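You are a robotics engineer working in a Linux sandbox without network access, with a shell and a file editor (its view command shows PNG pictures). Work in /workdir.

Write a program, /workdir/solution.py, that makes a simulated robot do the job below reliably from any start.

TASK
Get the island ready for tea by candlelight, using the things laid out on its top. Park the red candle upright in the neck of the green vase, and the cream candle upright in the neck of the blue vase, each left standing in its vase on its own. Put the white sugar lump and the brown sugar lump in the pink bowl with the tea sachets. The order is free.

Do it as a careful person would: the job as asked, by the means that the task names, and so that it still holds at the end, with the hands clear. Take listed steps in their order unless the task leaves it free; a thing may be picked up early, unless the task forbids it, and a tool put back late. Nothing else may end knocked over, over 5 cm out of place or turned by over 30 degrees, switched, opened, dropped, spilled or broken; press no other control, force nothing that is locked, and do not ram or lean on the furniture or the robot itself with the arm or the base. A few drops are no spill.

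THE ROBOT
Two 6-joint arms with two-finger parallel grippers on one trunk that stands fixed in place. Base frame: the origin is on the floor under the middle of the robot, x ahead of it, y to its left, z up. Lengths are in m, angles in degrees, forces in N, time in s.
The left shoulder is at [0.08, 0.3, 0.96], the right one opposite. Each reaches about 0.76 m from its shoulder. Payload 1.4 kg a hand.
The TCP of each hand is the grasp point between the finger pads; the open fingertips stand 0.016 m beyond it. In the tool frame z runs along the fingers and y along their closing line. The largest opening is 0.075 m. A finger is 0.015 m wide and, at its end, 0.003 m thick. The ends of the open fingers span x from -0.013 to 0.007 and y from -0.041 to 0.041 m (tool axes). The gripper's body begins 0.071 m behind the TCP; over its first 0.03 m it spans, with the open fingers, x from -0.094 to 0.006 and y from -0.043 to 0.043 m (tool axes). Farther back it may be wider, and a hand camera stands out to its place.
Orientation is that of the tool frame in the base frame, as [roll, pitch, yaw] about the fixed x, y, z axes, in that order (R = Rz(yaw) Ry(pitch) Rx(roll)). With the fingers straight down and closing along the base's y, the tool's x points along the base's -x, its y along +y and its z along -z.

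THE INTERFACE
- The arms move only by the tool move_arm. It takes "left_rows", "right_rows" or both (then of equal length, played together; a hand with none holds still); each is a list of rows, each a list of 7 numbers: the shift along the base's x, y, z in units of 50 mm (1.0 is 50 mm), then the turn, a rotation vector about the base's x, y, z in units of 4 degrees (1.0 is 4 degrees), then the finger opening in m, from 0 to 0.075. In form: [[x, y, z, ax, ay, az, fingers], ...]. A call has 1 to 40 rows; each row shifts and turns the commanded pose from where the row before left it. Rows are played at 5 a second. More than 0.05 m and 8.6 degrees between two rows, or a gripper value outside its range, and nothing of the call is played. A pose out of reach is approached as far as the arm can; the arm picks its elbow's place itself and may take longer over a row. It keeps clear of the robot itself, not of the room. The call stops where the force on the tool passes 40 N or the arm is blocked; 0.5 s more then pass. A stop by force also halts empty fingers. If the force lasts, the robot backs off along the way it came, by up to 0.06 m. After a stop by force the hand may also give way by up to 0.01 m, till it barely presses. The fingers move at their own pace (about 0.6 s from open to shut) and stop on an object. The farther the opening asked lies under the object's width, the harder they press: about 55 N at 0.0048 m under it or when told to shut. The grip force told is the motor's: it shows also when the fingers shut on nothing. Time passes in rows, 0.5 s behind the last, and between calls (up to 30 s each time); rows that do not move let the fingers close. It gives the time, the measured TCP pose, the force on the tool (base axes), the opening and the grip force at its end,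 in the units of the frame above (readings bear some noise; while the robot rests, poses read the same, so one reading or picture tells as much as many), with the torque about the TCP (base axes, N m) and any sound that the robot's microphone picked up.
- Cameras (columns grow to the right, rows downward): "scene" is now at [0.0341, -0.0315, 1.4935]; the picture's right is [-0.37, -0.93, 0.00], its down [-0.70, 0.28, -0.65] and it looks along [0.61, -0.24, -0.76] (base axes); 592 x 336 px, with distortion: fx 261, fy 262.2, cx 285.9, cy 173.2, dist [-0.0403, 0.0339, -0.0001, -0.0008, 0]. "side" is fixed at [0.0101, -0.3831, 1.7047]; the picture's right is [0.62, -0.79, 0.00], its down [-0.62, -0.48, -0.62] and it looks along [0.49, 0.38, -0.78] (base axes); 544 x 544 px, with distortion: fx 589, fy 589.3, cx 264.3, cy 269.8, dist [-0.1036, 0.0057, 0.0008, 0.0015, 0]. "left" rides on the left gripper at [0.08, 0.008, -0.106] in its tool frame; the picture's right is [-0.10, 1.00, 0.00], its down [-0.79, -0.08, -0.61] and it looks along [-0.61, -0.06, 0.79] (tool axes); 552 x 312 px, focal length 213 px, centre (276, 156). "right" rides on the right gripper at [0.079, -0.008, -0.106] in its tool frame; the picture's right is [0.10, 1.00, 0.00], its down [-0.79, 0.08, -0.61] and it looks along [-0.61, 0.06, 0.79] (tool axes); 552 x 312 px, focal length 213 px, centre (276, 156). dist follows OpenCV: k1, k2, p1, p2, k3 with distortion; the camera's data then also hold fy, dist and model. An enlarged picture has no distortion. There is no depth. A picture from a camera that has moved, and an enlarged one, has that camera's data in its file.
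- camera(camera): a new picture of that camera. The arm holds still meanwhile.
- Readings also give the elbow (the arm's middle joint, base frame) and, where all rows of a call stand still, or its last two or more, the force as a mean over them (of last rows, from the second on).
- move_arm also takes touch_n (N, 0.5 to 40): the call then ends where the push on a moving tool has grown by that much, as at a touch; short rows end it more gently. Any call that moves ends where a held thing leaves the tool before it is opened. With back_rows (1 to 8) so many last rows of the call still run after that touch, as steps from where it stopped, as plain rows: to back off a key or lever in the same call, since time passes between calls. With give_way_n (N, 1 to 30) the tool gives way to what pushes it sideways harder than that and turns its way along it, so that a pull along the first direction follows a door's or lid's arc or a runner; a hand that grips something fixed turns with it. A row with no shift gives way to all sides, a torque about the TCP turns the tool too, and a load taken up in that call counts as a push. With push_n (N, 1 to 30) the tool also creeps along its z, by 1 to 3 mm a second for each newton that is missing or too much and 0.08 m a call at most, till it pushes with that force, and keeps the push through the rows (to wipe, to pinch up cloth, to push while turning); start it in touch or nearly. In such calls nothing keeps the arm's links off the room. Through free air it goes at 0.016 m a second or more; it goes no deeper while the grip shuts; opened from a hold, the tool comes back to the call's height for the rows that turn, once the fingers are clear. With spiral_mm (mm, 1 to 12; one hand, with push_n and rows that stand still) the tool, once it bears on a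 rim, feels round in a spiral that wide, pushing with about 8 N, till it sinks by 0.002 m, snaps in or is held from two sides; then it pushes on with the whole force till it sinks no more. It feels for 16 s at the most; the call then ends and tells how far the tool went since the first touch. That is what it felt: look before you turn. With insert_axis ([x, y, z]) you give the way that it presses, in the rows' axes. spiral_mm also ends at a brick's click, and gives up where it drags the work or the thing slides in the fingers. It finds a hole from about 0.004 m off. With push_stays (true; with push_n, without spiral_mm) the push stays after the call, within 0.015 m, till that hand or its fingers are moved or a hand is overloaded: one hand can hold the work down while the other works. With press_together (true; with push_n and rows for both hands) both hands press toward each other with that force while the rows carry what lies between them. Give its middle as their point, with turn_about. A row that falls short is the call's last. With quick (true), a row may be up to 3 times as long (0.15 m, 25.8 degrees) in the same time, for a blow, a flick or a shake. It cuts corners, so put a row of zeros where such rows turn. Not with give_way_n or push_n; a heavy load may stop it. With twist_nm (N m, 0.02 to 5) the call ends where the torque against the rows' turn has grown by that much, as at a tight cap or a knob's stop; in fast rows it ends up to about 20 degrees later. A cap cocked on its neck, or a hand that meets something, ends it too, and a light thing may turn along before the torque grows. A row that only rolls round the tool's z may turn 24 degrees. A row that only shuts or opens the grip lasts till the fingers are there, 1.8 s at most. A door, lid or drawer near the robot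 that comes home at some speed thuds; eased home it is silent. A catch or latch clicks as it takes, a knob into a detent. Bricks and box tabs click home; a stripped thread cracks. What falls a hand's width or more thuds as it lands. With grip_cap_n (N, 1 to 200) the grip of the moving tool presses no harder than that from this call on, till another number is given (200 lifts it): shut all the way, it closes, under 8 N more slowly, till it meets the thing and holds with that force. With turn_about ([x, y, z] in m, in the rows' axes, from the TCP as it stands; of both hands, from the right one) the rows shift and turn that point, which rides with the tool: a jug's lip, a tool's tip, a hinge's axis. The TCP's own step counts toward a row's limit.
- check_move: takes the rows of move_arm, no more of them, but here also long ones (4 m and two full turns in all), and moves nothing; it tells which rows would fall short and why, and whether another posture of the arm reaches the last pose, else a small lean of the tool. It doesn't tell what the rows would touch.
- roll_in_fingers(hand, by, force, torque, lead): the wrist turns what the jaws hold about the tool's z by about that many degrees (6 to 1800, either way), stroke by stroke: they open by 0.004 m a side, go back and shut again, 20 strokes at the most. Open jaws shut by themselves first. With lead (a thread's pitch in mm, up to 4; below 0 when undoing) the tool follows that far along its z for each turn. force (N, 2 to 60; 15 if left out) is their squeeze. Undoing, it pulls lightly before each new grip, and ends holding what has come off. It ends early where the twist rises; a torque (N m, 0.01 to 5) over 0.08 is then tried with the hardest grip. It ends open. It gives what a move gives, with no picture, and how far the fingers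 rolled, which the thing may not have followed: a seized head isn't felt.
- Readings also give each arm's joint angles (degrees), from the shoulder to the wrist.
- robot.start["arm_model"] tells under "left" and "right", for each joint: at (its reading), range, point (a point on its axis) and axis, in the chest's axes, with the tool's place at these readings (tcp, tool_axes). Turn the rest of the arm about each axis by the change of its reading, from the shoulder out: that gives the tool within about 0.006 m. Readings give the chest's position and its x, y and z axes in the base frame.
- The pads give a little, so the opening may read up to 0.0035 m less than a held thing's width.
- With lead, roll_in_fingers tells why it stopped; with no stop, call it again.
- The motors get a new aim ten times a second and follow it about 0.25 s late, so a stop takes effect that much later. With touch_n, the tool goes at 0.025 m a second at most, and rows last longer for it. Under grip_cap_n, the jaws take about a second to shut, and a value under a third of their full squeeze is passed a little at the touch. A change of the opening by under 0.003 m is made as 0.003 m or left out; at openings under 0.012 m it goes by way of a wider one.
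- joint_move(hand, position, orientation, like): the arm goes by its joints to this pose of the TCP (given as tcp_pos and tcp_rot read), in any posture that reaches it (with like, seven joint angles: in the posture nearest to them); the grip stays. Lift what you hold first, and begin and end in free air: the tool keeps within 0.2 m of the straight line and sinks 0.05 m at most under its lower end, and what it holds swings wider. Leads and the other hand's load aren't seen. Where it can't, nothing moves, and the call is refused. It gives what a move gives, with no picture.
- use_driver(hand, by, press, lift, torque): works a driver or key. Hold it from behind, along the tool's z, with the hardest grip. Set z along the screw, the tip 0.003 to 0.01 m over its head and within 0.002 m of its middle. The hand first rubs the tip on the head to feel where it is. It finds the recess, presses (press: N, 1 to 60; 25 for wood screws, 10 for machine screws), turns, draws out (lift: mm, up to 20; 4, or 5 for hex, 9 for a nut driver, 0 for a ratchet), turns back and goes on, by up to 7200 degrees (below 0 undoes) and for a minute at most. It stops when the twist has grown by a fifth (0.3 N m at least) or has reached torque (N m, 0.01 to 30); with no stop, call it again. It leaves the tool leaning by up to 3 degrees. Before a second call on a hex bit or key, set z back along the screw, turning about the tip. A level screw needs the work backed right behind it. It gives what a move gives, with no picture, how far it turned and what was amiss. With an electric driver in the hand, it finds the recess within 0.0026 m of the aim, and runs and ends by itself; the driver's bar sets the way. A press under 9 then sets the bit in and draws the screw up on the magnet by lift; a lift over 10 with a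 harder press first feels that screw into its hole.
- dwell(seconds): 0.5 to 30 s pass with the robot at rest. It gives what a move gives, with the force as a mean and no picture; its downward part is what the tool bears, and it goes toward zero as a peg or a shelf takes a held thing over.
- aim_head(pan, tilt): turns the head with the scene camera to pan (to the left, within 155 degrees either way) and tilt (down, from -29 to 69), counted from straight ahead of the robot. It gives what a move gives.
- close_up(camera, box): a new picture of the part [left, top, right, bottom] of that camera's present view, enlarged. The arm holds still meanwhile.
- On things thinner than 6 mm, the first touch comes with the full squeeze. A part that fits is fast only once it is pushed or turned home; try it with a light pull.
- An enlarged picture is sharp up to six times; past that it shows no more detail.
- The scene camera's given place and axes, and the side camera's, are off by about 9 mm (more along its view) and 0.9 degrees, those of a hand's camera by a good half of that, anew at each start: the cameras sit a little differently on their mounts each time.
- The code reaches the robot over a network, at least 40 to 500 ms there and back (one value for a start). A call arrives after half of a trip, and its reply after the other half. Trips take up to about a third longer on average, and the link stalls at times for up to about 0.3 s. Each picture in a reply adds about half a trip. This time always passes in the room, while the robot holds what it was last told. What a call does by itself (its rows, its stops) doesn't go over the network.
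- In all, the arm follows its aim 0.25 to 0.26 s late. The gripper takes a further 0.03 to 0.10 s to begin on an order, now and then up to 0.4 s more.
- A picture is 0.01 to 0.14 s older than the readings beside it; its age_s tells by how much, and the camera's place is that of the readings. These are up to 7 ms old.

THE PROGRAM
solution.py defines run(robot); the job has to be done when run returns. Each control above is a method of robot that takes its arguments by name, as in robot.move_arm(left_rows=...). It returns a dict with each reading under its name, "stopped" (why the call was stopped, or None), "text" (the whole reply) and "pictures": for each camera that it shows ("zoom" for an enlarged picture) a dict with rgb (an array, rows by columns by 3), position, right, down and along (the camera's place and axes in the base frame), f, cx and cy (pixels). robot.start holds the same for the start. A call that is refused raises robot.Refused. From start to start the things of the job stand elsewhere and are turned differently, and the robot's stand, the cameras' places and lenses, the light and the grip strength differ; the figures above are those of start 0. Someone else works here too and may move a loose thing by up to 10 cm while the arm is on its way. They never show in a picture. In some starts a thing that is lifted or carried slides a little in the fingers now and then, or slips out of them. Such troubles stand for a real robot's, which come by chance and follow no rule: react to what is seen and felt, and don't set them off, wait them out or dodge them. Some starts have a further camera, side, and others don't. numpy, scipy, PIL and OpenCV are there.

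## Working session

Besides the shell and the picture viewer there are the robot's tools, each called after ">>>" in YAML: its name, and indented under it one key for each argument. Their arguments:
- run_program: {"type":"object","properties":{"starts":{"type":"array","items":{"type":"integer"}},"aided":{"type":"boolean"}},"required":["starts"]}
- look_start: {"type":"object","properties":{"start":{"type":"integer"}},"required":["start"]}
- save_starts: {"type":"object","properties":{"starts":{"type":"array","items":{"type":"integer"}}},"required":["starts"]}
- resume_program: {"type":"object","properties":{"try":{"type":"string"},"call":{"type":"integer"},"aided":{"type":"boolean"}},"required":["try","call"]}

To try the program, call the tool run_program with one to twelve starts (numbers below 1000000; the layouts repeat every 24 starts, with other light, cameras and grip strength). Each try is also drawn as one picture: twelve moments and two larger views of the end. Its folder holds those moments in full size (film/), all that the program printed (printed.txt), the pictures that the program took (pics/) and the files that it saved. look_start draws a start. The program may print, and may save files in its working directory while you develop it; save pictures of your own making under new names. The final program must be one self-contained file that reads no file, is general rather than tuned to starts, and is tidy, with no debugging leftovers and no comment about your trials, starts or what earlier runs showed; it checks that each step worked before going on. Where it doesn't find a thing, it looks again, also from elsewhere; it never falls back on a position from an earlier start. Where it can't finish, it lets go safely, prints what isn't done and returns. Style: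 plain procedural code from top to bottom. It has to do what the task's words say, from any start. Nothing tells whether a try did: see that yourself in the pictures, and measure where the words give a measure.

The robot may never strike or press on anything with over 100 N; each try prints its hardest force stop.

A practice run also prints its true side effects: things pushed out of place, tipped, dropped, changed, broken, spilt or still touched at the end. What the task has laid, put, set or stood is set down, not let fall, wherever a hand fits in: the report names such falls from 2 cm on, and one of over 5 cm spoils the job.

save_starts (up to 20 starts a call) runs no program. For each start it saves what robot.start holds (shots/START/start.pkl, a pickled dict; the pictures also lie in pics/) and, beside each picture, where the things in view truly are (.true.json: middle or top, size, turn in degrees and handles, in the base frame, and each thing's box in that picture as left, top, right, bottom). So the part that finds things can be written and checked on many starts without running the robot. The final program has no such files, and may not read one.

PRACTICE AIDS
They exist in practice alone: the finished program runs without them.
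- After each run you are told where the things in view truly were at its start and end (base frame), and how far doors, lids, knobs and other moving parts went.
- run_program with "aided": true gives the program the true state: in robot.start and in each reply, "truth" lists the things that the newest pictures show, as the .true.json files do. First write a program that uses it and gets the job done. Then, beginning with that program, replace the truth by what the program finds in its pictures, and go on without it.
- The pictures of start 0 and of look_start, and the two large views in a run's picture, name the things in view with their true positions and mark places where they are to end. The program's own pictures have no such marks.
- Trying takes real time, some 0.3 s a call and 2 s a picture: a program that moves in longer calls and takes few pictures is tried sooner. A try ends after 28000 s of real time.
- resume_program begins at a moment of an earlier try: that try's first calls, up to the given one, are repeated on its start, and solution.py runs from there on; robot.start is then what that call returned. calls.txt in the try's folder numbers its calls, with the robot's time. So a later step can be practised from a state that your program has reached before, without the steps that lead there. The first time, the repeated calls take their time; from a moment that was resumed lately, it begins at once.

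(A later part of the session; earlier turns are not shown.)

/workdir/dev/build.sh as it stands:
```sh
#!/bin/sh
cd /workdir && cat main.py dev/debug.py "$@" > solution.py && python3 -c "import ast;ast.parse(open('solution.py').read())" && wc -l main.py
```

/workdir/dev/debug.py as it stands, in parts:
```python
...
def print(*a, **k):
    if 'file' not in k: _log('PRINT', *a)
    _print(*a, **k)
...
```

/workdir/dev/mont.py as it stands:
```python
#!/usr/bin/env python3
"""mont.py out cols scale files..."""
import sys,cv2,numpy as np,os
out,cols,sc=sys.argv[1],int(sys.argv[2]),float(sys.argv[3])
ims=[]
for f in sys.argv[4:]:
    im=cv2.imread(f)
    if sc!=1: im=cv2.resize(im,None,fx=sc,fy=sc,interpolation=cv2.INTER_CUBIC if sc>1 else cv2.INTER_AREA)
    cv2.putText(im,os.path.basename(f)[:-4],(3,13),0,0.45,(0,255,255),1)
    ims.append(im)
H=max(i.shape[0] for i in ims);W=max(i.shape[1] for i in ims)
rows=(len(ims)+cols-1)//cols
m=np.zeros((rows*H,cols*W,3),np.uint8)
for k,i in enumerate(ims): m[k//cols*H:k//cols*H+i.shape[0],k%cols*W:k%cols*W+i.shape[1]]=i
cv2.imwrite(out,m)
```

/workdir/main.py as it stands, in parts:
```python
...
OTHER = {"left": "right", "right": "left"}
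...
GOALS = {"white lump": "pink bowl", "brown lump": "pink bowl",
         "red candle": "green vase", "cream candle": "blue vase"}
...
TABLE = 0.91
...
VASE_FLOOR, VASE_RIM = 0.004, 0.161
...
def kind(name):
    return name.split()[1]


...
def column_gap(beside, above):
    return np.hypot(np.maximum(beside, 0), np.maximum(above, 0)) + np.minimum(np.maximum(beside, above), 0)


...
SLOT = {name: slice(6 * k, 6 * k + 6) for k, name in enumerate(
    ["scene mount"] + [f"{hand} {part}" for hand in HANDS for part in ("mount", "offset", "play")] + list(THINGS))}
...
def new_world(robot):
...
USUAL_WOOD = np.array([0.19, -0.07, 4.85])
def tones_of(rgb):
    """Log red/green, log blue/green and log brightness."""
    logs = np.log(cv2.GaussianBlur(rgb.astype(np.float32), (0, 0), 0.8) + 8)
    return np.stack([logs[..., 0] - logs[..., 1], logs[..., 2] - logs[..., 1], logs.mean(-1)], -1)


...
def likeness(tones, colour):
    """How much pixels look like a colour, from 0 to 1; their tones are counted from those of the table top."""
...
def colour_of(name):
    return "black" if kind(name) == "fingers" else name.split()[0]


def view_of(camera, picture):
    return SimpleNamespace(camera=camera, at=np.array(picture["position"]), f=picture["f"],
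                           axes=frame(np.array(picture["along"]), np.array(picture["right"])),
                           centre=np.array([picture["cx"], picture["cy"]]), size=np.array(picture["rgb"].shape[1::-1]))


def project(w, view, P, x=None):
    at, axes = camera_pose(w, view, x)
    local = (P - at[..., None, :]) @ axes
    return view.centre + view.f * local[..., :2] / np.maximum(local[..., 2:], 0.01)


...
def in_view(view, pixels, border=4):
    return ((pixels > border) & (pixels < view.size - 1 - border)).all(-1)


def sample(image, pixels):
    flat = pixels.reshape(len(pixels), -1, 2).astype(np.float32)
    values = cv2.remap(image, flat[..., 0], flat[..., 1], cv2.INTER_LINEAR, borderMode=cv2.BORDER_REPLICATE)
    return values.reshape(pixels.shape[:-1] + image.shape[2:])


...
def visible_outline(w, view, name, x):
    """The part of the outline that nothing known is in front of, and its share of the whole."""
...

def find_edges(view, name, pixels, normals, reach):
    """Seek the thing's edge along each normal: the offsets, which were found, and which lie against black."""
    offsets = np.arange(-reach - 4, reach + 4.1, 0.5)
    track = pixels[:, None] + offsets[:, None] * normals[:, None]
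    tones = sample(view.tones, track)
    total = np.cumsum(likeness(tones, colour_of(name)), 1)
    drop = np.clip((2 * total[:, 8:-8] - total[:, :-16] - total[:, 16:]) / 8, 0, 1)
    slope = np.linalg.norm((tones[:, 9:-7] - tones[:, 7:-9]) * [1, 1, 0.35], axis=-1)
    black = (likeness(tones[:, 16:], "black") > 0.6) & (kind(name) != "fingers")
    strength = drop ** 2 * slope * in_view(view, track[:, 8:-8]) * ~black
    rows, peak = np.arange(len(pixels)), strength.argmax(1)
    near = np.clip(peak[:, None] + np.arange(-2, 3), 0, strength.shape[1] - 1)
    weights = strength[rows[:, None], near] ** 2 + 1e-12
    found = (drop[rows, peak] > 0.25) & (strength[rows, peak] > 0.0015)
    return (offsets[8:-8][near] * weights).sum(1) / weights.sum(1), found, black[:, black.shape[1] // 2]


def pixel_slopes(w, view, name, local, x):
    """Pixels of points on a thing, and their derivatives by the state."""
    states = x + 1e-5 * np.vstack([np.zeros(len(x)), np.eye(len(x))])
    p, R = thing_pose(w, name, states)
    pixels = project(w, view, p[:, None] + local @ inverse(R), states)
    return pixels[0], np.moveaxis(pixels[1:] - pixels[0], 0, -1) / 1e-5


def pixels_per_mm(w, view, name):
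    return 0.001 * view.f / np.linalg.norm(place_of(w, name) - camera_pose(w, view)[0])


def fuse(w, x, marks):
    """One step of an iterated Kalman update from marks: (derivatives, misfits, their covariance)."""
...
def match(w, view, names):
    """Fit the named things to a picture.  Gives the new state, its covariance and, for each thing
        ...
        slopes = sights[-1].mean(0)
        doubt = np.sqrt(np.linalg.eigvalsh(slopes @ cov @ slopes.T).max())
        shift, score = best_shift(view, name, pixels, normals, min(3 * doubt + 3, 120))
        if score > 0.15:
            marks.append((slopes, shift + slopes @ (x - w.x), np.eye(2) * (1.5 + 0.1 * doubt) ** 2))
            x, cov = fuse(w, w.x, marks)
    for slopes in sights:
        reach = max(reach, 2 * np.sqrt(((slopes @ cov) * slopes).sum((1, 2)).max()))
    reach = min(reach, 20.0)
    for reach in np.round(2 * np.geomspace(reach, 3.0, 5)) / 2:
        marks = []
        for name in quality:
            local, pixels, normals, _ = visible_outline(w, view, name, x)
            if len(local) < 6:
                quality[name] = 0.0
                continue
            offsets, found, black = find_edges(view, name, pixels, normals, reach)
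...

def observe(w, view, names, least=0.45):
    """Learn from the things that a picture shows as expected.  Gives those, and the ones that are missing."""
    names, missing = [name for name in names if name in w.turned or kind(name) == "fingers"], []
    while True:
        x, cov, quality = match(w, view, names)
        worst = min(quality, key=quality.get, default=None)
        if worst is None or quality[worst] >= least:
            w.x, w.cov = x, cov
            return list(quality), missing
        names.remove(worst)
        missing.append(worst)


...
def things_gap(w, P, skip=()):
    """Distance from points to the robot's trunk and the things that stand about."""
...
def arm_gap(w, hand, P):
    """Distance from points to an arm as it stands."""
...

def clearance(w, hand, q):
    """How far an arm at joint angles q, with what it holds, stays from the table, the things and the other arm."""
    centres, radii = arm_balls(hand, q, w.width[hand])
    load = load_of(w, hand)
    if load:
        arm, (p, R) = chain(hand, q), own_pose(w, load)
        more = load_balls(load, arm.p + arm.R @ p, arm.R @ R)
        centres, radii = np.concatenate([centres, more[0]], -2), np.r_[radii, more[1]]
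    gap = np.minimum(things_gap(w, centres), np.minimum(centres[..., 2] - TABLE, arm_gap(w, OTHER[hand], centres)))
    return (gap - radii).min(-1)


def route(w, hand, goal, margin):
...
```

```bash
cd /workdir && cat > dev/off.py <<'E'
"""offline helpers: load a saved picture with the belief before it"""
import sys,pickle,numpy as np,cv2
sys.path.insert(0,'/workdir')
import main as M
from main import *
np.set_printoptions(precision=3,suppress=True,linewidth=200)
def load(run,n):
    st,cam,pic,wood,truth=pickle.load(open(f'/workdir/runs/{run}/v{n:03d}.pkl','rb'))
    w=SimpleNamespace(**st); w.truth=truth
    try: w.room=np.load(f'/workdir/runs/{run}/room.npy')
    except Exception: w.room=None
    v=view_of(cam,pic); v.rgb=pic['rgb']; v.wood=wood if wood is not None else USUAL_WOOD
    v.tones=(tones_of(pic['rgb'])-v.wood).astype(np.float32)
    return w,v
def overlay(w,v,names,x,sc=2,reach=3):
    im=cv2.resize(v.rgb[...,::-1].copy(),None,fx=sc,fy=sc,interpolation=cv2.INTER_CUBIC)
    for name in names:
        local,px,nm,_=visible_outline(w,v,name,x)
        if len(px)<2: continue
        off,found,black=find_edges(v,name,px,nm,reach)
        for p,n,o,f,b in zip(px,nm,off,found,black):
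            cv2.circle(im,tuple(((p+.5)*sc).astype(int)),1,(0,255,0) if f else (255,255,0) if b else (255,0,255),-1)
            if f: cv2.circle(im,tuple(((p+n*o+.5)*sc).astype(int)),0,(0,0,255),-1)
    return im
def likeim(v,colour,sc=2):
    return cv2.cvtColor(cv2.resize((likeness(v.tones,colour)*255).astype(np.uint8),None,fx=sc,fy=sc),cv2.COLOR_GRAY2BGR)
E
mkdir -p /tmp/v && cd dev && python3 - <<'E'
from off import *
rows=[]
for n,name in((2,'blue vase'),(33,'green vase')):
    w,v=load('006_start0',n)
    x,cov,q=match(w,v,[name]); print(q,v.wood,x[SLOT[name]],x[:6])
    rows.append(np.hstack([overlay(w,v,[name],x)[:,250:950],likeim(v,colour_of(name))[:,250:950]]))
cv2.imwrite('/tmp/v/a.png',np.vstack(rows))
E
```

```text
{'blue vase': np.float64(0.5214723926380368)} [ 0.156 -0.086  5.027] [0.564 0.038 0.91  0.    0.    0.   ] [ 0.    -0.004 -0.017  0.007 -0.001  0.   ]
{'green vase': np.float64(0.44559585492227977)} [ 0.17  -0.063  5.016] [ 0.564 -0.258  0.91   0.     0.     0.   ] [-0.    -0.001 -0.006  0.007  0.009 -0.009]
```

View /tmp/v/a.png

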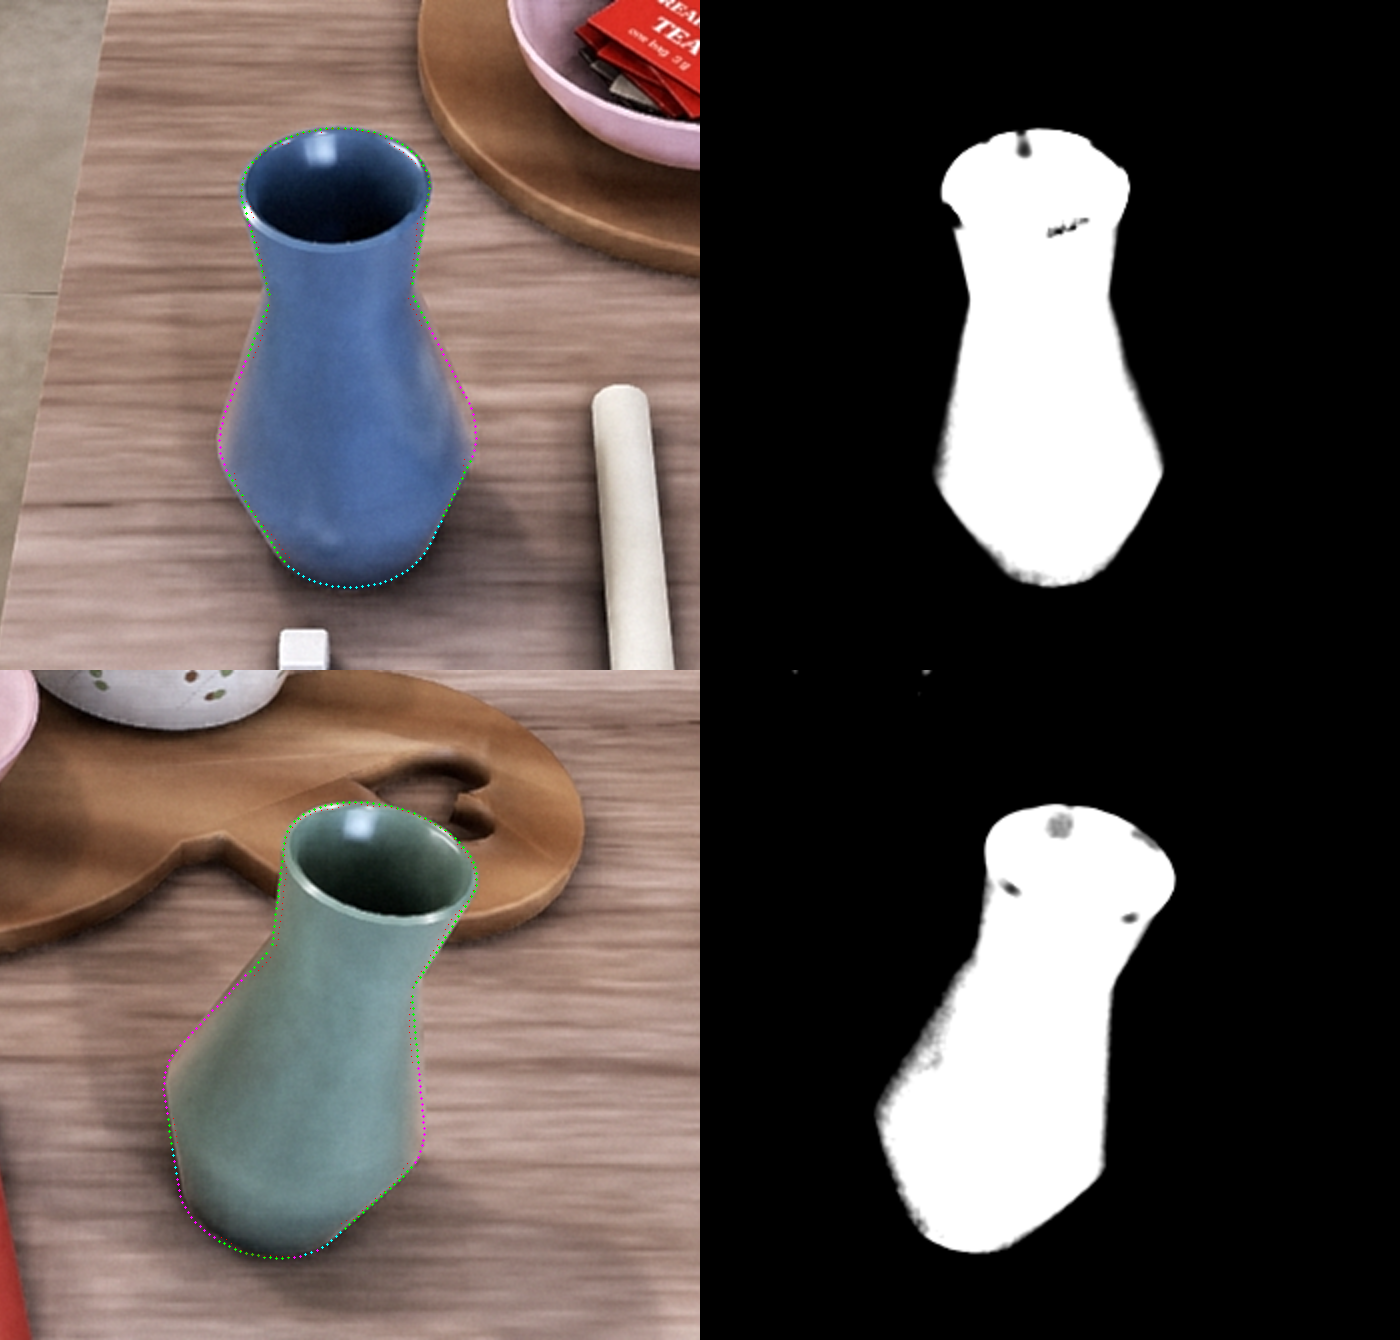

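```bash
cd /workdir && python3 - <<'E'
s=open('main.py').read()
old=s[s.index('def find_edges('):s.index('def pixel_slopes(')]
new='''def find_edges(view, name, pixels, normals, reach):
    """Seek the thing's edge along each normal: its offset, and its sharpness, which is 0 where there is none."""
    offsets = np.arange(-reach - 4, reach + 4.1, 0.5)
    track = pixels[:, None] + offsets[:, None] * normals[:, None]
    tones = sample(view.tones, track)
    total = np.cumsum(likeness(tones, colour_of(name)), 1)
    drop = np.clip((2 * total[:, 8:-8] - total[:, :-16] - total[:, 16:]) / 8, 0, 1)
    slope = np.linalg.norm((tones[:, 9:-7] - tones[:, 7:-9]) * [1, 1, 0.35], axis=-1)
    own_finger = (likeness(tones[:, 16:], "black") > 0.6) & (kind(name) != "fingers")
    strength = drop ** 2 * slope * in_view(view, track[:, 8:-8]) * ~own_finger
    rows, peak = np.arange(len(pixels)), strength.argmax(1)
    near = np.clip(peak[:, None] + np.arange(-2, 3), 0, strength.shape[1] - 1)
    weights = strength[rows[:, None], near] ** 2 + 1e-12
    found = (drop[rows, peak] > 0.25) & (strength[rows, peak] > 0.003) & (slope[rows, peak] > 0.02)
    return (offsets[8:-8][near] * weights).sum(1) / weights.sum(1), slope[rows, peak] * found


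def agreement(w, view, name, pixels, normals):
    """The share of an outline that has the thing's colour inside and not outside; a glaze mirrors near its edge."""
    scale = pixels_per_mm(w, view, name)
    depths = 1.5 + scale * np.array([0.3, 1, 3, 6] if kind(name) in ("vase", "bowl") else [0.3, 1])
    inner = sample(view.tones, pixels[:, None] - depths[:, None] * normals[:, None])
    outer = sample(view.tones, (pixels + (2 + 0.8 * scale) * normals)[:, None])[:, 0]
    agrees = likeness(inner, colour_of(name)).max(1) - likeness(outer, colour_of(name)) > 0.3
    return agrees.sum() / max((agrees | (likeness(outer, "black") < 0.6) | (kind(name) == "fingers")).sum(), 12)


'''
s=s.replace(old,new)
old=s[s.index('''    reach = min(reach, 20.0)'''):s.index('def observe(')]
new='''    for reach in np.round(2 * np.geomspace(min(reach, 20), 3, 5)) / 2:
        marks = []
        for name in quality:
            local, pixels, normals, _ = visible_outline(w, view, name, x)
            if len(local) < 6:
                continue
            quality[name] = agreement(w, view, name, pixels, normals)
            offsets, sharpness = find_edges(view, name, pixels, normals, reach)
            found = sharpness > 0
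            if found.sum() >= 6:
                normals, offsets = normals[found], offsets[found]
                slopes = np.einsum("ni,nij->nj", normals, pixel_slopes(w, view, name, local[found], x)[1])
                error = np.hypot(0.5, 0.25 * pixels_per_mm(w, view, name))
                own = 4 * (error ** 2 + (0.05 / sharpness[found]) ** 2) * (1 + (offsets / max(1.5 * error, reach / 2.5)) ** 2) ** 2
                marks.append((slopes, offsets, np.diag(own) + error ** 2 * (1 + 0.5 * normals @ normals.T)))
        x, cov = fuse(w, x, marks)
    return x, cov, quality


'''
s=s.replace(old,new)
s=s.replace('''def clearance(w, hand, q):
    """How far an arm at joint angles q, with what it holds, stays from the table, the things and the other arm."""
''','''def clearance(w, hand, q):
    """How far an arm at joint angles q, with what it holds, stays from the table, the things and the other arm.
    While a vase or the bowl is unaccounted for, it could stand anywhere on the table."""
''')
s=s.replace('''    gap = np.minimum(things_gap(w, centres), np.minimum(centres[..., 2] - TABLE, arm_gap(w, OTHER[hand], centres)))
''','''    gap = np.minimum(things_gap(w, centres), np.minimum(centres[..., 2] - TABLE, arm_gap(w, OTHER[hand], centres)))
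    if any(name not in w.turned for name in GOALS.values()):
        gap = np.minimum(gap, column_gap(0.4 - centres[..., 0], centres[..., 2] - TABLE - VASE_RIM))
''')
open('main.py','w').write(s)
s=open('dev/off.py').read()
s=s.replace("off,found,black=find_edges(v,name,px,nm,reach)","off,sh=find_edges(v,name,px,nm,reach); found=sh>0; black=sh>0.06")
s=s.replace("(0,255,0) if f else (255,255,0) if b else (255,0,255)","(0,255,0) if b else (255,255,0) if f else (255,0,255)")
open('dev/off.py','w').write(s)
E
cd dev && python3 - <<'E'
from off import *
rows=[]
for n,name in((2,'blue vase'),(33,'green vase')):
    w,v=load('006_start0',n)
    x,cov,q=match(w,v,[name]); print(q,v.wood,x[SLOT[name]],x[:6])
    rows.append(overlay(w,v,[name],x)[:,250:950])
cv2.imwrite('/tmp/v/a.png',np.hstack(rows))
E
cd .. && dev/build.sh
```

```text
{'blue vase': np.float64(0.8730964467005076)} [ 0.156 -0.086  5.027] [0.564 0.038 0.91  0.    0.    0.   ] [-0.    -0.004 -0.017  0.007  0.    -0.   ]
{'green vase': np.float64(0.8811881188118812)} [ 0.17  -0.063  5.016] [ 0.563 -0.258  0.91   0.     0.     0.   ] [-0.    -0.002 -0.009  0.006  0.007 -0.007]
957 main.py
```

>>> run_program:
  starts: [0]
  aided: true

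```text
start 0: the program ran to its end; ended at 104 s after 57 calls; force stops 0; side effects: none; picture: runs/007_start0/film.png
truly, at the start (base frame, m): dinner candle middle [0.495, -0.14, 0.92], turned -180.0 degrees; dinner candle middle [0.495, -0.06, 0.92], turned -180.0 degrees; vase top [0.55, 0.04, 0.914], turned -180.0 degrees; sugar lump middle [0.485, 0.054, 0.917], turned 90.0 degrees; tea bowl middle [0.768, -0.105, 0.955], turned 180.0 degrees; brown sugar lump middle [0.383, -0.27, 0.917], turned -94.0 degrees; vase middle [0.55, -0.25, 0.99], turned -180.0 degrees; vase middle [0.55, 0.04, 0.99], turned -180.0 degrees; near island cupboard door middle [0.375, -0.175, 0.508], turned to 0.0 degrees (shut 0.0, open 100.0)
truly, at the end (base frame, m): dinner candle middle [0.495, -0.14, 0.92], turned -180.0 degrees; vase top [0.55, -0.25, 0.914], turned -180.0 degrees; dinner candle middle [0.495, -0.06, 0.92], turned -180.0 degrees; vase top [0.55, 0.04, 0.914], turned -180.0 degrees; sugar lump middle [0.485, 0.054, 0.917], turned 90.0 degrees; tea bowl middle [0.768, -0.105, 0.955], turned 180.0 degrees; brown sugar lump middle [0.383, -0.27, 0.917], turned -94.0 degrees
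truly, parts that move: near island cupboard door turns from 0 (shut) to 100 (open) degrees: 0 at the start, 0 to 0 on the way, 0 at the end; rear left hob knob turns from 0 (shut) to 150 (open) degrees: 0 at the start, 0 to 0 on the way, 0 at the end
calls 57 pics 31 t 103.9 cpu 9
```

```bash
cd /workdir/runs/007_start0 && grep -v '   move' log.txt | cut -c1-330 | head -90
```

```text
[c1 t5 cpu1] route left to [ 70. -15.  75.  75.   0.   0.] clear [-35.4   6.6  58.8  85.9  93.2 106.3  91.1  71.2  54.8] min -35 cpu 0.8
[c3 t17 cpu2] route right to [-70. -15.  75.  75.   0.   0.] clear [14.4 54.7 94.4 98.4 97.2 93.3 83.7 69.7 54.7] min 14 cpu 0.7
[c4 t22 cpu2] >> survey
[c8 t24 cpu2] find blue vase in v1 True [(2, 0.87)] at [563.5  38.3 910. ]
[c10 t24 cpu2] find green vase in v3 True [(4, 0.88)] at [ 560.2 -255.1  910. ]
[c15 t26 cpu2] find pink bowl in v5 True [(6, 0.02), (7, 0.93)] e[ 2.2 -2. ]
[c18 t26 cpu3] find red candle in v9 True [(10, 1.0), (10, 0.85)] e[ 2.  -4.4 -0. ] yaw1
[c22 t26 cpu3] find cream candle in v11 True [(12, 0.2), (12, 0.18), (13, 0.46), (13, 0.53), (14, 0.99), (14, 0.84)] e[ 1.7 -4.5  0. ] yaw0
[c25 t26 cpu3] find white lump in v15 True [(16, 0.38), (16, 0.53), (16, 0.54), (17, 0.98), (17, 0.78), (17, 0.98)] e[ 1.3 -3.8 -0. ] yaw-2
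[c27 t26 cpu3] find brown lump in v18 True [(19, 0.62), (19, 1.0), (19, 0.98)] e[ 3.6 -5.6 -0. ] yaw1
[c27 t26 cpu3] >> calibrate left
[c27 t26 cpu5] route left to [-22.9 -10.3 108.6  77.5 -24.6   1.7] clear [ 55.1  71.6  83.   89.1  94.3 100.6 103.8  87.3  76.1] min 55 cpu 1.3
[c30 t38 cpu5] v20 left f605 left fingers 1.00  
[c32 t40 cpu5] v21 left f604 left fingers 1.00  
[c33 t42 cpu5] route left to [-37.1  -0.8 103.1  25.4   3.6   4.5] clear [ 78.5  73.6  71.6  72.7  76.5  83.2  92.4 104.   96.4] min 72 cpu 0.0
[c35 t46 cpu5] v22 left f213 blue vase 1.00 e[ 1.8 -4.5]; green vase 0.85 e[ 3.3 -5.2]; pink bowl 0.84 e[ 2.2 -3.1]; red candle 1.00 e[ 0.5 -5.  -0.1] yaw0; cream candle 0.83 e[ 0.1 -4.9  0.1] yaw0; white lump 1.00 e[ 0.3 -4.2 -0.1] yaw-1; brown lump 0.88 e[ 1.8 -6.1  0. ] yaw1 
[c35 t46 cpu6] route left to [-26.9  12.5  64.8  63.4  18.2  61.6] clear [95.3 85.1 75.6 67.6 63.5 62.8 65.2 69.1 75.1] min 63 cpu 0.0
[c37 t50 cpu6] v23 left f213 blue vase 0.80 e[ 0.3 -2.4]; green vase 0.89 e[ 2.8 -3.4]; pink bowl 0.98 e[ 1.6 -0.2]; red candle 1.00 e[-0.5 -2.8 -0.1] yaw1; cream candle 0.90 e[-1.1 -2.7  0.1] yaw1 MISSED brown lump 0.00
[c37 t50 cpu6] route left to [-48.6  13.   71.4  54.4 -13.7   1.6] clear [80.3 75.9 73.5 73.5 75.7 79.8 79.5 76.2 72.8] min 71 cpu 0.0
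[c39 t55 cpu6] v24 left f213 blue vase 0.87 e[ 1.6 -1.6]; green vase 0.93 e[ 4.6 -2.9]; pink bowl 0.95 e[3.2 0.5]; red candle 1.00 e[ 1.  -2.5 -0.1] yaw1; cream candle 0.97 e[ 0.1 -2.4  0.1] yaw1; brown lump 0.90 e[ 2.7 -4.3  0. ] yaw2 
[c39 t55 cpu7] route left to [-36.8   7.   93.2  31.2   2.3 -65.4] clear [71.3 74.  76.6 79.2 81.6 84.  86.3 88.4 90.5] min 71 cpu 0.0
[c41 t60 cpu7] v25 left f213 blue vase 0.98 e[ 0.3 -0.8]; green vase 0.94 e[ 3.4 -2.1]; pink bowl 0.98 e[2.1 1.6]; red candle 1.00 e[-0.2 -1.4 -0.1] yaw1; cream candle 1.00 e[-1.  -1.4  0.1] yaw1; white lump 0.97 e[-1.3 -0.6 -0. ] yaw-1 
[c41 t60 cpu7] route left to [ 70. -15.  75.  75.   0.   0.] clear [ 89.6  46.   88.5 115.1 112.4 104.5  92.3  76.9  60.3] min 45 cpu 0.0
[c42 t68 cpu7] scene mount [ -1.4  -1.9 -19.3  -0.1  -0.   -0.2] +- [3.6 2.9 2.3 0.2 0.4 0.4]
[c42 t68 cpu7] left mount [ 1.8 -0.5 -3.5 -0.5  0.3 -0.2] +- [0.7 0.7 0.5 0.2 0.3 0.2]
[c42 t68 cpu7] left offset [-0.1 -0.  -0.2  2.  -1.1 -1.4] +- [0.7 0.7 0.8 0.5 0.5 0.5]
[c42 t68 cpu7] right mount [0. 0. 0. 0. 0. 0.] +- [ 4.   4.  10.   0.5  0.5  0.5]
[c42 t68 cpu7] right offset [0. 0. 0. 0. 0. 0.] +- [1.5 1.2 1.5 2.5 2.5 2.5]
[c42 t68 cpu7] >> calibrate right
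[c42 t68 cpu7] route right to [-36.4  10.9  91.7  76.9 -33.6  14. ] clear [ 56.   71.4  86.7 101.6 115.9 129.6 113.6  95.3  78.8] min 56 cpu 0.0
[c45 t74 cpu7] v26 right f605 right fingers 1.00  
[c47 t76 cpu7] v27 right f600 right fingers 1.00  
[c48 t78 cpu8] route right to [21.8 14.1 59.8 74.4  0.4 -1.2] clear [75.9 82.4 90.3 94.7 79.4 84.5 83.  77.1 86.4] min 76 cpu 0.0
[c50 t83 cpu8] v28 right f213 blue vase 0.74 e[1.4 1.8]; green vase 0.78 e[5.6 0.4]; pink bowl 1.00 e[3.7 4.8]; red candle 1.00 e[ 1.6  0.7 -0.2] yaw1; cream candle 1.00 e[0.4 0.9 0.2] yaw1; white lump 0.68 e[-0.2  1.6 -0. ] yaw-1 
[c50 t83 cpu8] route right to [  5.1 -28.3 133.1  17.9 -24.5 -66.4] clear [97.6 88.9 81.4 75.2 71.1 69.9 71.9 77.3 86.9] min 70 cpu 0.0
[c52 t88 cpu8] v29 right f213 blue vase 0.86 e[3.3 5.9]; green vase 0.97 e[8.7 4.5]; pink bowl 0.77 e[6.6 9.7]; red candle 1.00 e[ 4.5  4.2 -0.3] yaw1; cream candle 0.61 e[2.9 4.5 0.2] yaw1; white lump 0.70 e[ 1.7  5.2 -0. ] yaw-0; brown lump 1.00 e[ 7.3  1.3 -0. ] yaw2 
[c52 t88 cpu8] route right to [ 37.5 -24.4 133.7  13.2  22.9  -2.7] clear [88.8 89.6 85.9 79.5 72.9 68.5 67.  68.5 73. ] min 67 cpu 0.0
[c54 t93 cpu9] v30 right f213 blue vase 1.00 e[3.6 6.5]; green vase 1.00 e[8.7 5. ]; pink bowl 0.86 e[ 7. 10.]; red candle 0.97 e[ 4.8  4.8 -0.3] yaw1; cream candle 0.81 e[3.1 5.1 0.2] yaw1; white lump 0.70 e[ 2.1  5.8 -0. ] yaw-1 
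[c54 t93 cpu9] route right to [19.5 -9.7 99.7 46.4 -2.9 60.9] clear [ 74.7  82.1  92.   96.2  98.  101.4 106.6 113.6 116.5] min 75 cpu 0.0
[c56 t98 cpu9] v31 right f213 blue vase 0.91 e[3.7 6.2]; green vase 0.93 e[8.8 4.6]; pink bowl 0.96 e[7.2 9.4]; red candle 0.99 e[ 4.8  4.4 -0.3] yaw1; cream candle 1.00 e[3.2 4.7 0.2] yaw1; brown lump 1.00 e[ 7.4  1.7 -0. ] yaw2 
[c56 t98 cpu9] route right to [-70. -15.  75.  75.   0.   0.] clear [115.4 111.2 100.5  98.4  90.3  81.4  72.4  63.7  56.1] min 53 cpu 0.0
[c57 t104 cpu9] scene mount [ -4.3  -4.4 -17.8  -0.1  -0.3  -0.5] +- [2.6 2.3 1.5 0.2 0.3 0.3]
[c57 t104 cpu9] left mount [ 1.8 -0.6 -3.5 -0.5  0.3 -0.3] +- [0.7 0.7 0.5 0.2 0.3 0.2]
[c57 t104 cpu9] left offset [ 0.9 -0.2 -0.1  2.  -0.7 -1. ] +- [0.4 0.6 0.7 0.5 0.5 0.5]
[c57 t104 cpu9] right mount [-1.7 -4.2 -3.8 -0.1  0.2 -0.7] +- [0.6 0.6 0.5 0.2 0.2 0.2]
[c57 t104 cpu9] right offset [ 1.4 -0.8 -0.2 -0.6  1.8 -4.2] +- [0.5 0.5 0.5 0.4 0.4 0.4]
[c57 t104 cpu9] scene mount [ -4.3  -4.4 -17.8  -0.1  -0.3  -0.5] +- [2.6 2.3 1.5 0.2 0.3 0.3]
[c57 t104 cpu9] left mount [ 1.8 -0.6 -3.5 -0.5  0.3 -0.3] +- [0.7 0.7 0.5 0.2 0.3 0.2]
[c57 t104 cpu9] left offset [ 0.9 -0.2 -0.1  2.  -0.7 -1. ] +- [0.4 0.6 0.7 0.5 0.5 0.5]
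[c57 t104 cpu9] right mount [-1.7 -4.2 -3.8 -0.1  0.2 -0.7] +- [0.6 0.6 0.5 0.2 0.2 0.2]
[c57 t104 cpu9] right offset [ 1.4 -0.8 -0.2 -0.6  1.8 -4.2] +- [0.5 0.5 0.5 0.4 0.4 0.4]
```

```bash
cd /workdir/runs/007_start0 && python3 ../../dev/mont.py /tmp/v/a.png 3 1 v013*.jpg v016*.jpg v020*.jpg v022*.jpg v023*.jpg v025*.jpg v027*.jpg v028*.jpg v029*.jpg v008*.jpg room.png v007*.jpg; grep '   move' log.txt | head -12
```

```text
[c1 t5 cpu0]    move left 26 q [-0.3, 24.9, 0.0, 66.9, 87.7, 90.1, -0.3] F [-3.8, -0.3, -2.6] w 0.075 0.0  
[c2 t11 cpu1]    move left 26 q [-69.5, -14.5, 0.0, 75.0, 75.1, 90.2, 0.5] F [2.3, 0.0, -0.3] w 0.075 0.0  
[c3 t17 cpu1]    move right 25 q [-15.2, 3.6, 0.0, 92.2, 84.3, 90.5, -14.9] F [-1.6, 0.6, -2.6] w 0.075 0.0  
[c4 t22 cpu2]    move right 20 q [-69.7, -14.3, 0.0, 74.4, 75.7, 90.1, -0.4] F [1.5, 2.1, -3.3] w 0.075 0.0  
[c28 t36 cpu5]    move left 26 q [23.1, -10.9, 0.0, 108.0, 77.5, 114.4, -1.4] F [-0.1, 0.7, 0.7] w 0.075 0.0  
[c29 t38 cpu5]    move left 5 q [23.1, -10.9, 0.0, 108.1, 77.5, 114.4, -1.5] F [1.4, 0.1, 1.4] w 0.035 0.0  
[c31 t40 cpu5]    move left 5 q [23.1, -10.9, 0.0, 108.2, 77.5, 114.4, -1.5] F [0.2, 0.7, 1.6] w 0.055 0.0  
[c33 t42 cpu5]    move left 5 q [23.1, -10.9, 0.0, 108.2, 77.5, 114.4, -1.5] F [0.7, 0.9, 0.7] w 0.075 0.0  
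[c34 t46 cpu5]    move left 16 q [37.1, -1.3, 0.0, 103.4, 26.2, 87.0, -4.8] F [-0.4, 0.7, 0.3] w 0.075 0.1  
[c36 t50 cpu6]    move left 17 q [27.3, 12.7, 0.0, 64.1, 62.6, 71.0, -62.7] F [-2.8, 0.6, -2.8] w 0.075 0.1  
[c38 t55 cpu6]    move left 17 q [48.1, 13.3, 0.0, 70.9, 53.2, 102.3, -3.8] F [1.8, -0.6, 2.1] w 0.075 0.0  
[c40 t60 cpu7]    move left 19 q [37.1, 7.7, 0.0, 93.3, 29.7, 87.1, 63.9] F [3.0, -3.2, 2.0] w 0.075 0.0  
```

View /tmp/v/a.png

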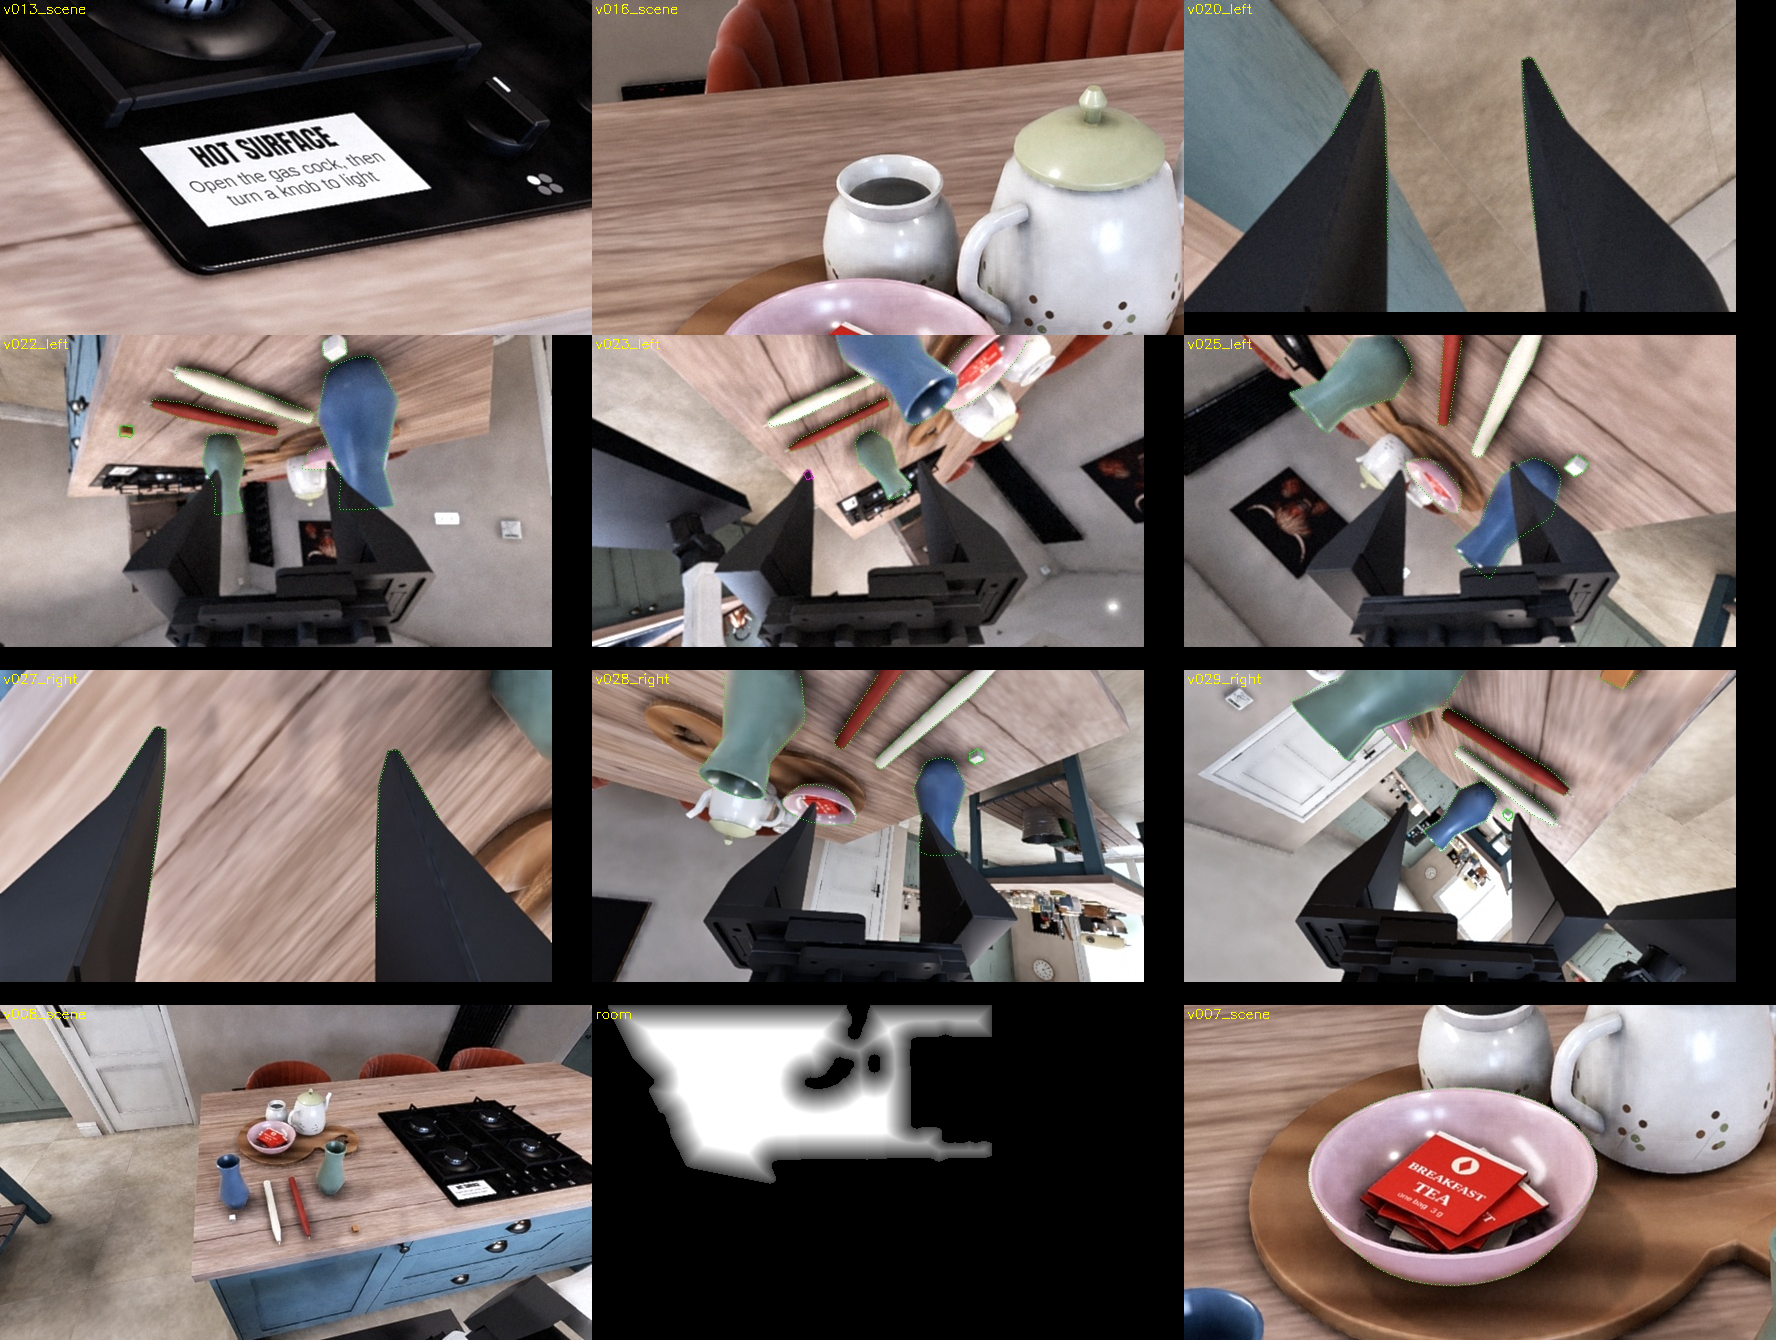

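```bash
cd /workdir/dev && python3 - <<'E'
from off import *
ims=[]
for s in range(0,40):
    st=pickle.load(open(f'../shots/{s}/start.pkl','rb')); pic=st['pictures']['scene']
    t=tones_of(pic['rgb']); 
    if s%24 in (1,2,13,19,21,15,20,22,23): continue
    v=view_of('scene',pic); w=new_world(SimpleNamespace(start=st))
    tb=cv2.GaussianBlur(t,(0,0),2)
    def at(xs,ys):
        P=np.array([(x,y,TABLE) for x in xs for y in ys]); u=project(w,v,P); u=u[in_view(v,u)]
        return sample(tb,u[:,None])[:,0]
    wood=np.vstack([at(np.linspace(.66,1.0,12),[.08,.1,.12]),at(np.linspace(.38,.46,4),np.linspace(-.0,.12,5))]); fl=at(np.linspace(.55,1.0,12),[.22,.26,.3,.35])
    m=np.median(wood,0); wood-=m; fl-=m
    f=lambda z:np.percentile(z[:,0]+z[:,1],[5,50,95])
    print(s,m,'wood',f(wood),'floor',f(fl),np.median(fl,0))
    d=t-m; ims.append(np.clip(128+(d[...,0]+d[...,1])*700,0,255).astype(np.uint8))
w,v=load('007_start0',8); d=v.tones; ims[0]=cv2.resize(np.clip(128+(d[...,0]+d[...,1])*700,0,255).astype(np.uint8),(592,336)); print(v.wood)
cv2.imwrite('/tmp/v/a.png',np.vstack([np.hstack(ims[:3]),np.hstack(ims[3:6])]))
E
```

```text
0 [ 0.166 -0.09   5.045] wood [-0.006  0.02   0.038] floor [-0.083 -0.073 -0.012] [-0.08   0.005  0.023]
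3 [ 0.196 -0.099  4.891] wood [-0.039 -0.009  0.012] floor [-0.112 -0.1   -0.029] [-0.083 -0.018  0.084]
4 [ 0.177 -0.097  5.026] wood [-0.021  0.002  0.027] floor [-0.094 -0.082 -0.03 ] [-0.082 -0.002  0.03 ]
5 [ 0.197 -0.111  4.896] wood [-0.021  0.004  0.021] floor [-0.1   -0.09  -0.078] [-0.074 -0.015  0.037]
6 [ 0.274 -0.145  4.976] wood [-0.011  0.016  0.031] floor [-0.09  -0.078 -0.017] [-0.081  0.004  0.043]
7 [ 0.156 -0.053  4.78 ] wood [-0.051 -0.014  0.004] floor [-0.129 -0.116 -0.096] [-0.073 -0.043  0.045]
8 [ 0.228 -0.123  4.996] wood [-0.014  0.011  0.032] floor [-0.09  -0.08  -0.037] [-0.08   0.001  0.052]
9 [ 0.154 -0.016  5.065] wood [-0.044 -0.017  0.005] floor [-0.11  -0.103 -0.092] [-0.061 -0.041  0.047]
10 [ 0.12  -0.024  5.133] wood [-0.049 -0.024  0.001] floor [-0.109 -0.1   -0.082] [-0.065 -0.034  0.033]
11 [ 0.189 -0.051  4.92 ] wood [-0.038 -0.006  0.014] floor [-0.111 -0.1   -0.004] [-0.054 -0.044  0.052]
12 [ 0.185 -0.096  5.057] wood [-0.01   0.017  0.037] floor [-0.084 -0.074  0.013] [-0.084  0.008  0.02 ]
14 [ 0.169 -0.067  5.076] wood [-0.041 -0.02   0.006] floor [-0.11  -0.102 -0.085] [-0.055 -0.046  0.008]
16 [ 0.138 -0.04   4.938] wood [-0.043 -0.018  0.007] floor [-0.114 -0.102 -0.088] [-0.058 -0.044  0.029]
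17 [ 0.154 -0.061  5.069] wood [-0.014  0.012  0.033] floor [-0.092 -0.078  0.013] [-0.087  0.008  0.048]
18 [ 0.17  -0.071  5.064] wood [-0.041 -0.017  0.005] floor [-0.117 -0.106 -0.089] [-0.075 -0.03   0.038]
24 [ 0.186 -0.092  4.893] wood [-0.041 -0.016  0.004] floor [-0.122 -0.112 -0.091] [-0.066 -0.043  0.025]
27 [ 0.158 -0.108  4.963] wood [-0.011  0.018  0.038] floor [-0.087 -0.074 -0.051] [-0.08   0.009  0.071]
28 [ 0.171 -0.097  5.017] wood [-0.02   0.007  0.028] floor [-0.095 -0.085 -0.03 ] [-0.081 -0.003  0.041]
29 [ 0.172 -0.061  5.021] wood [-0.035 -0.014  0.014] floor [-0.106 -0.094 -0.074] [-0.074 -0.02   0.072]
30 [ 0.191 -0.09   5.069] wood [-0.019  0.007  0.03 ] floor [-0.094 -0.087 -0.062] [-0.082 -0.005  0.028]
31 [ 0.185 -0.086  5.002] wood [-0.03  -0.001  0.015] floor [-0.102 -0.093 -0.053] [-0.075 -0.015  0.036]
32 [ 0.176 -0.074  4.955] wood [-0.022  0.008  0.031] floor [-0.098 -0.086 -0.064] [-0.081 -0.003  0.034]
33 [ 0.217 -0.123  4.986] wood [-0.01   0.014  0.036] floor [-0.08  -0.071 -0.038] [-0.077  0.007  0.027]
34 [ 0.197 -0.123  5.004] wood [-0.005  0.021  0.035] floor [-0.083 -0.072 -0.056] [-0.081  0.009  0.039]
35 [ 0.196 -0.089  4.914] wood [-0.032 -0.006  0.011] floor [-0.112 -0.101 -0.027] [-0.071 -0.031  0.037]
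36 [ 0.153 -0.054  4.871] wood [-0.034 -0.007  0.009] floor [-0.116 -0.106 -0.083] [-0.067 -0.04   0.013]
38 [ 0.204 -0.084  5.01 ] wood [-0.05  -0.013  0.005] floor [-0.114 -0.103 -0.093] [-0.056 -0.046  0.029]
[ 0.137 -0.073  5.032]
```

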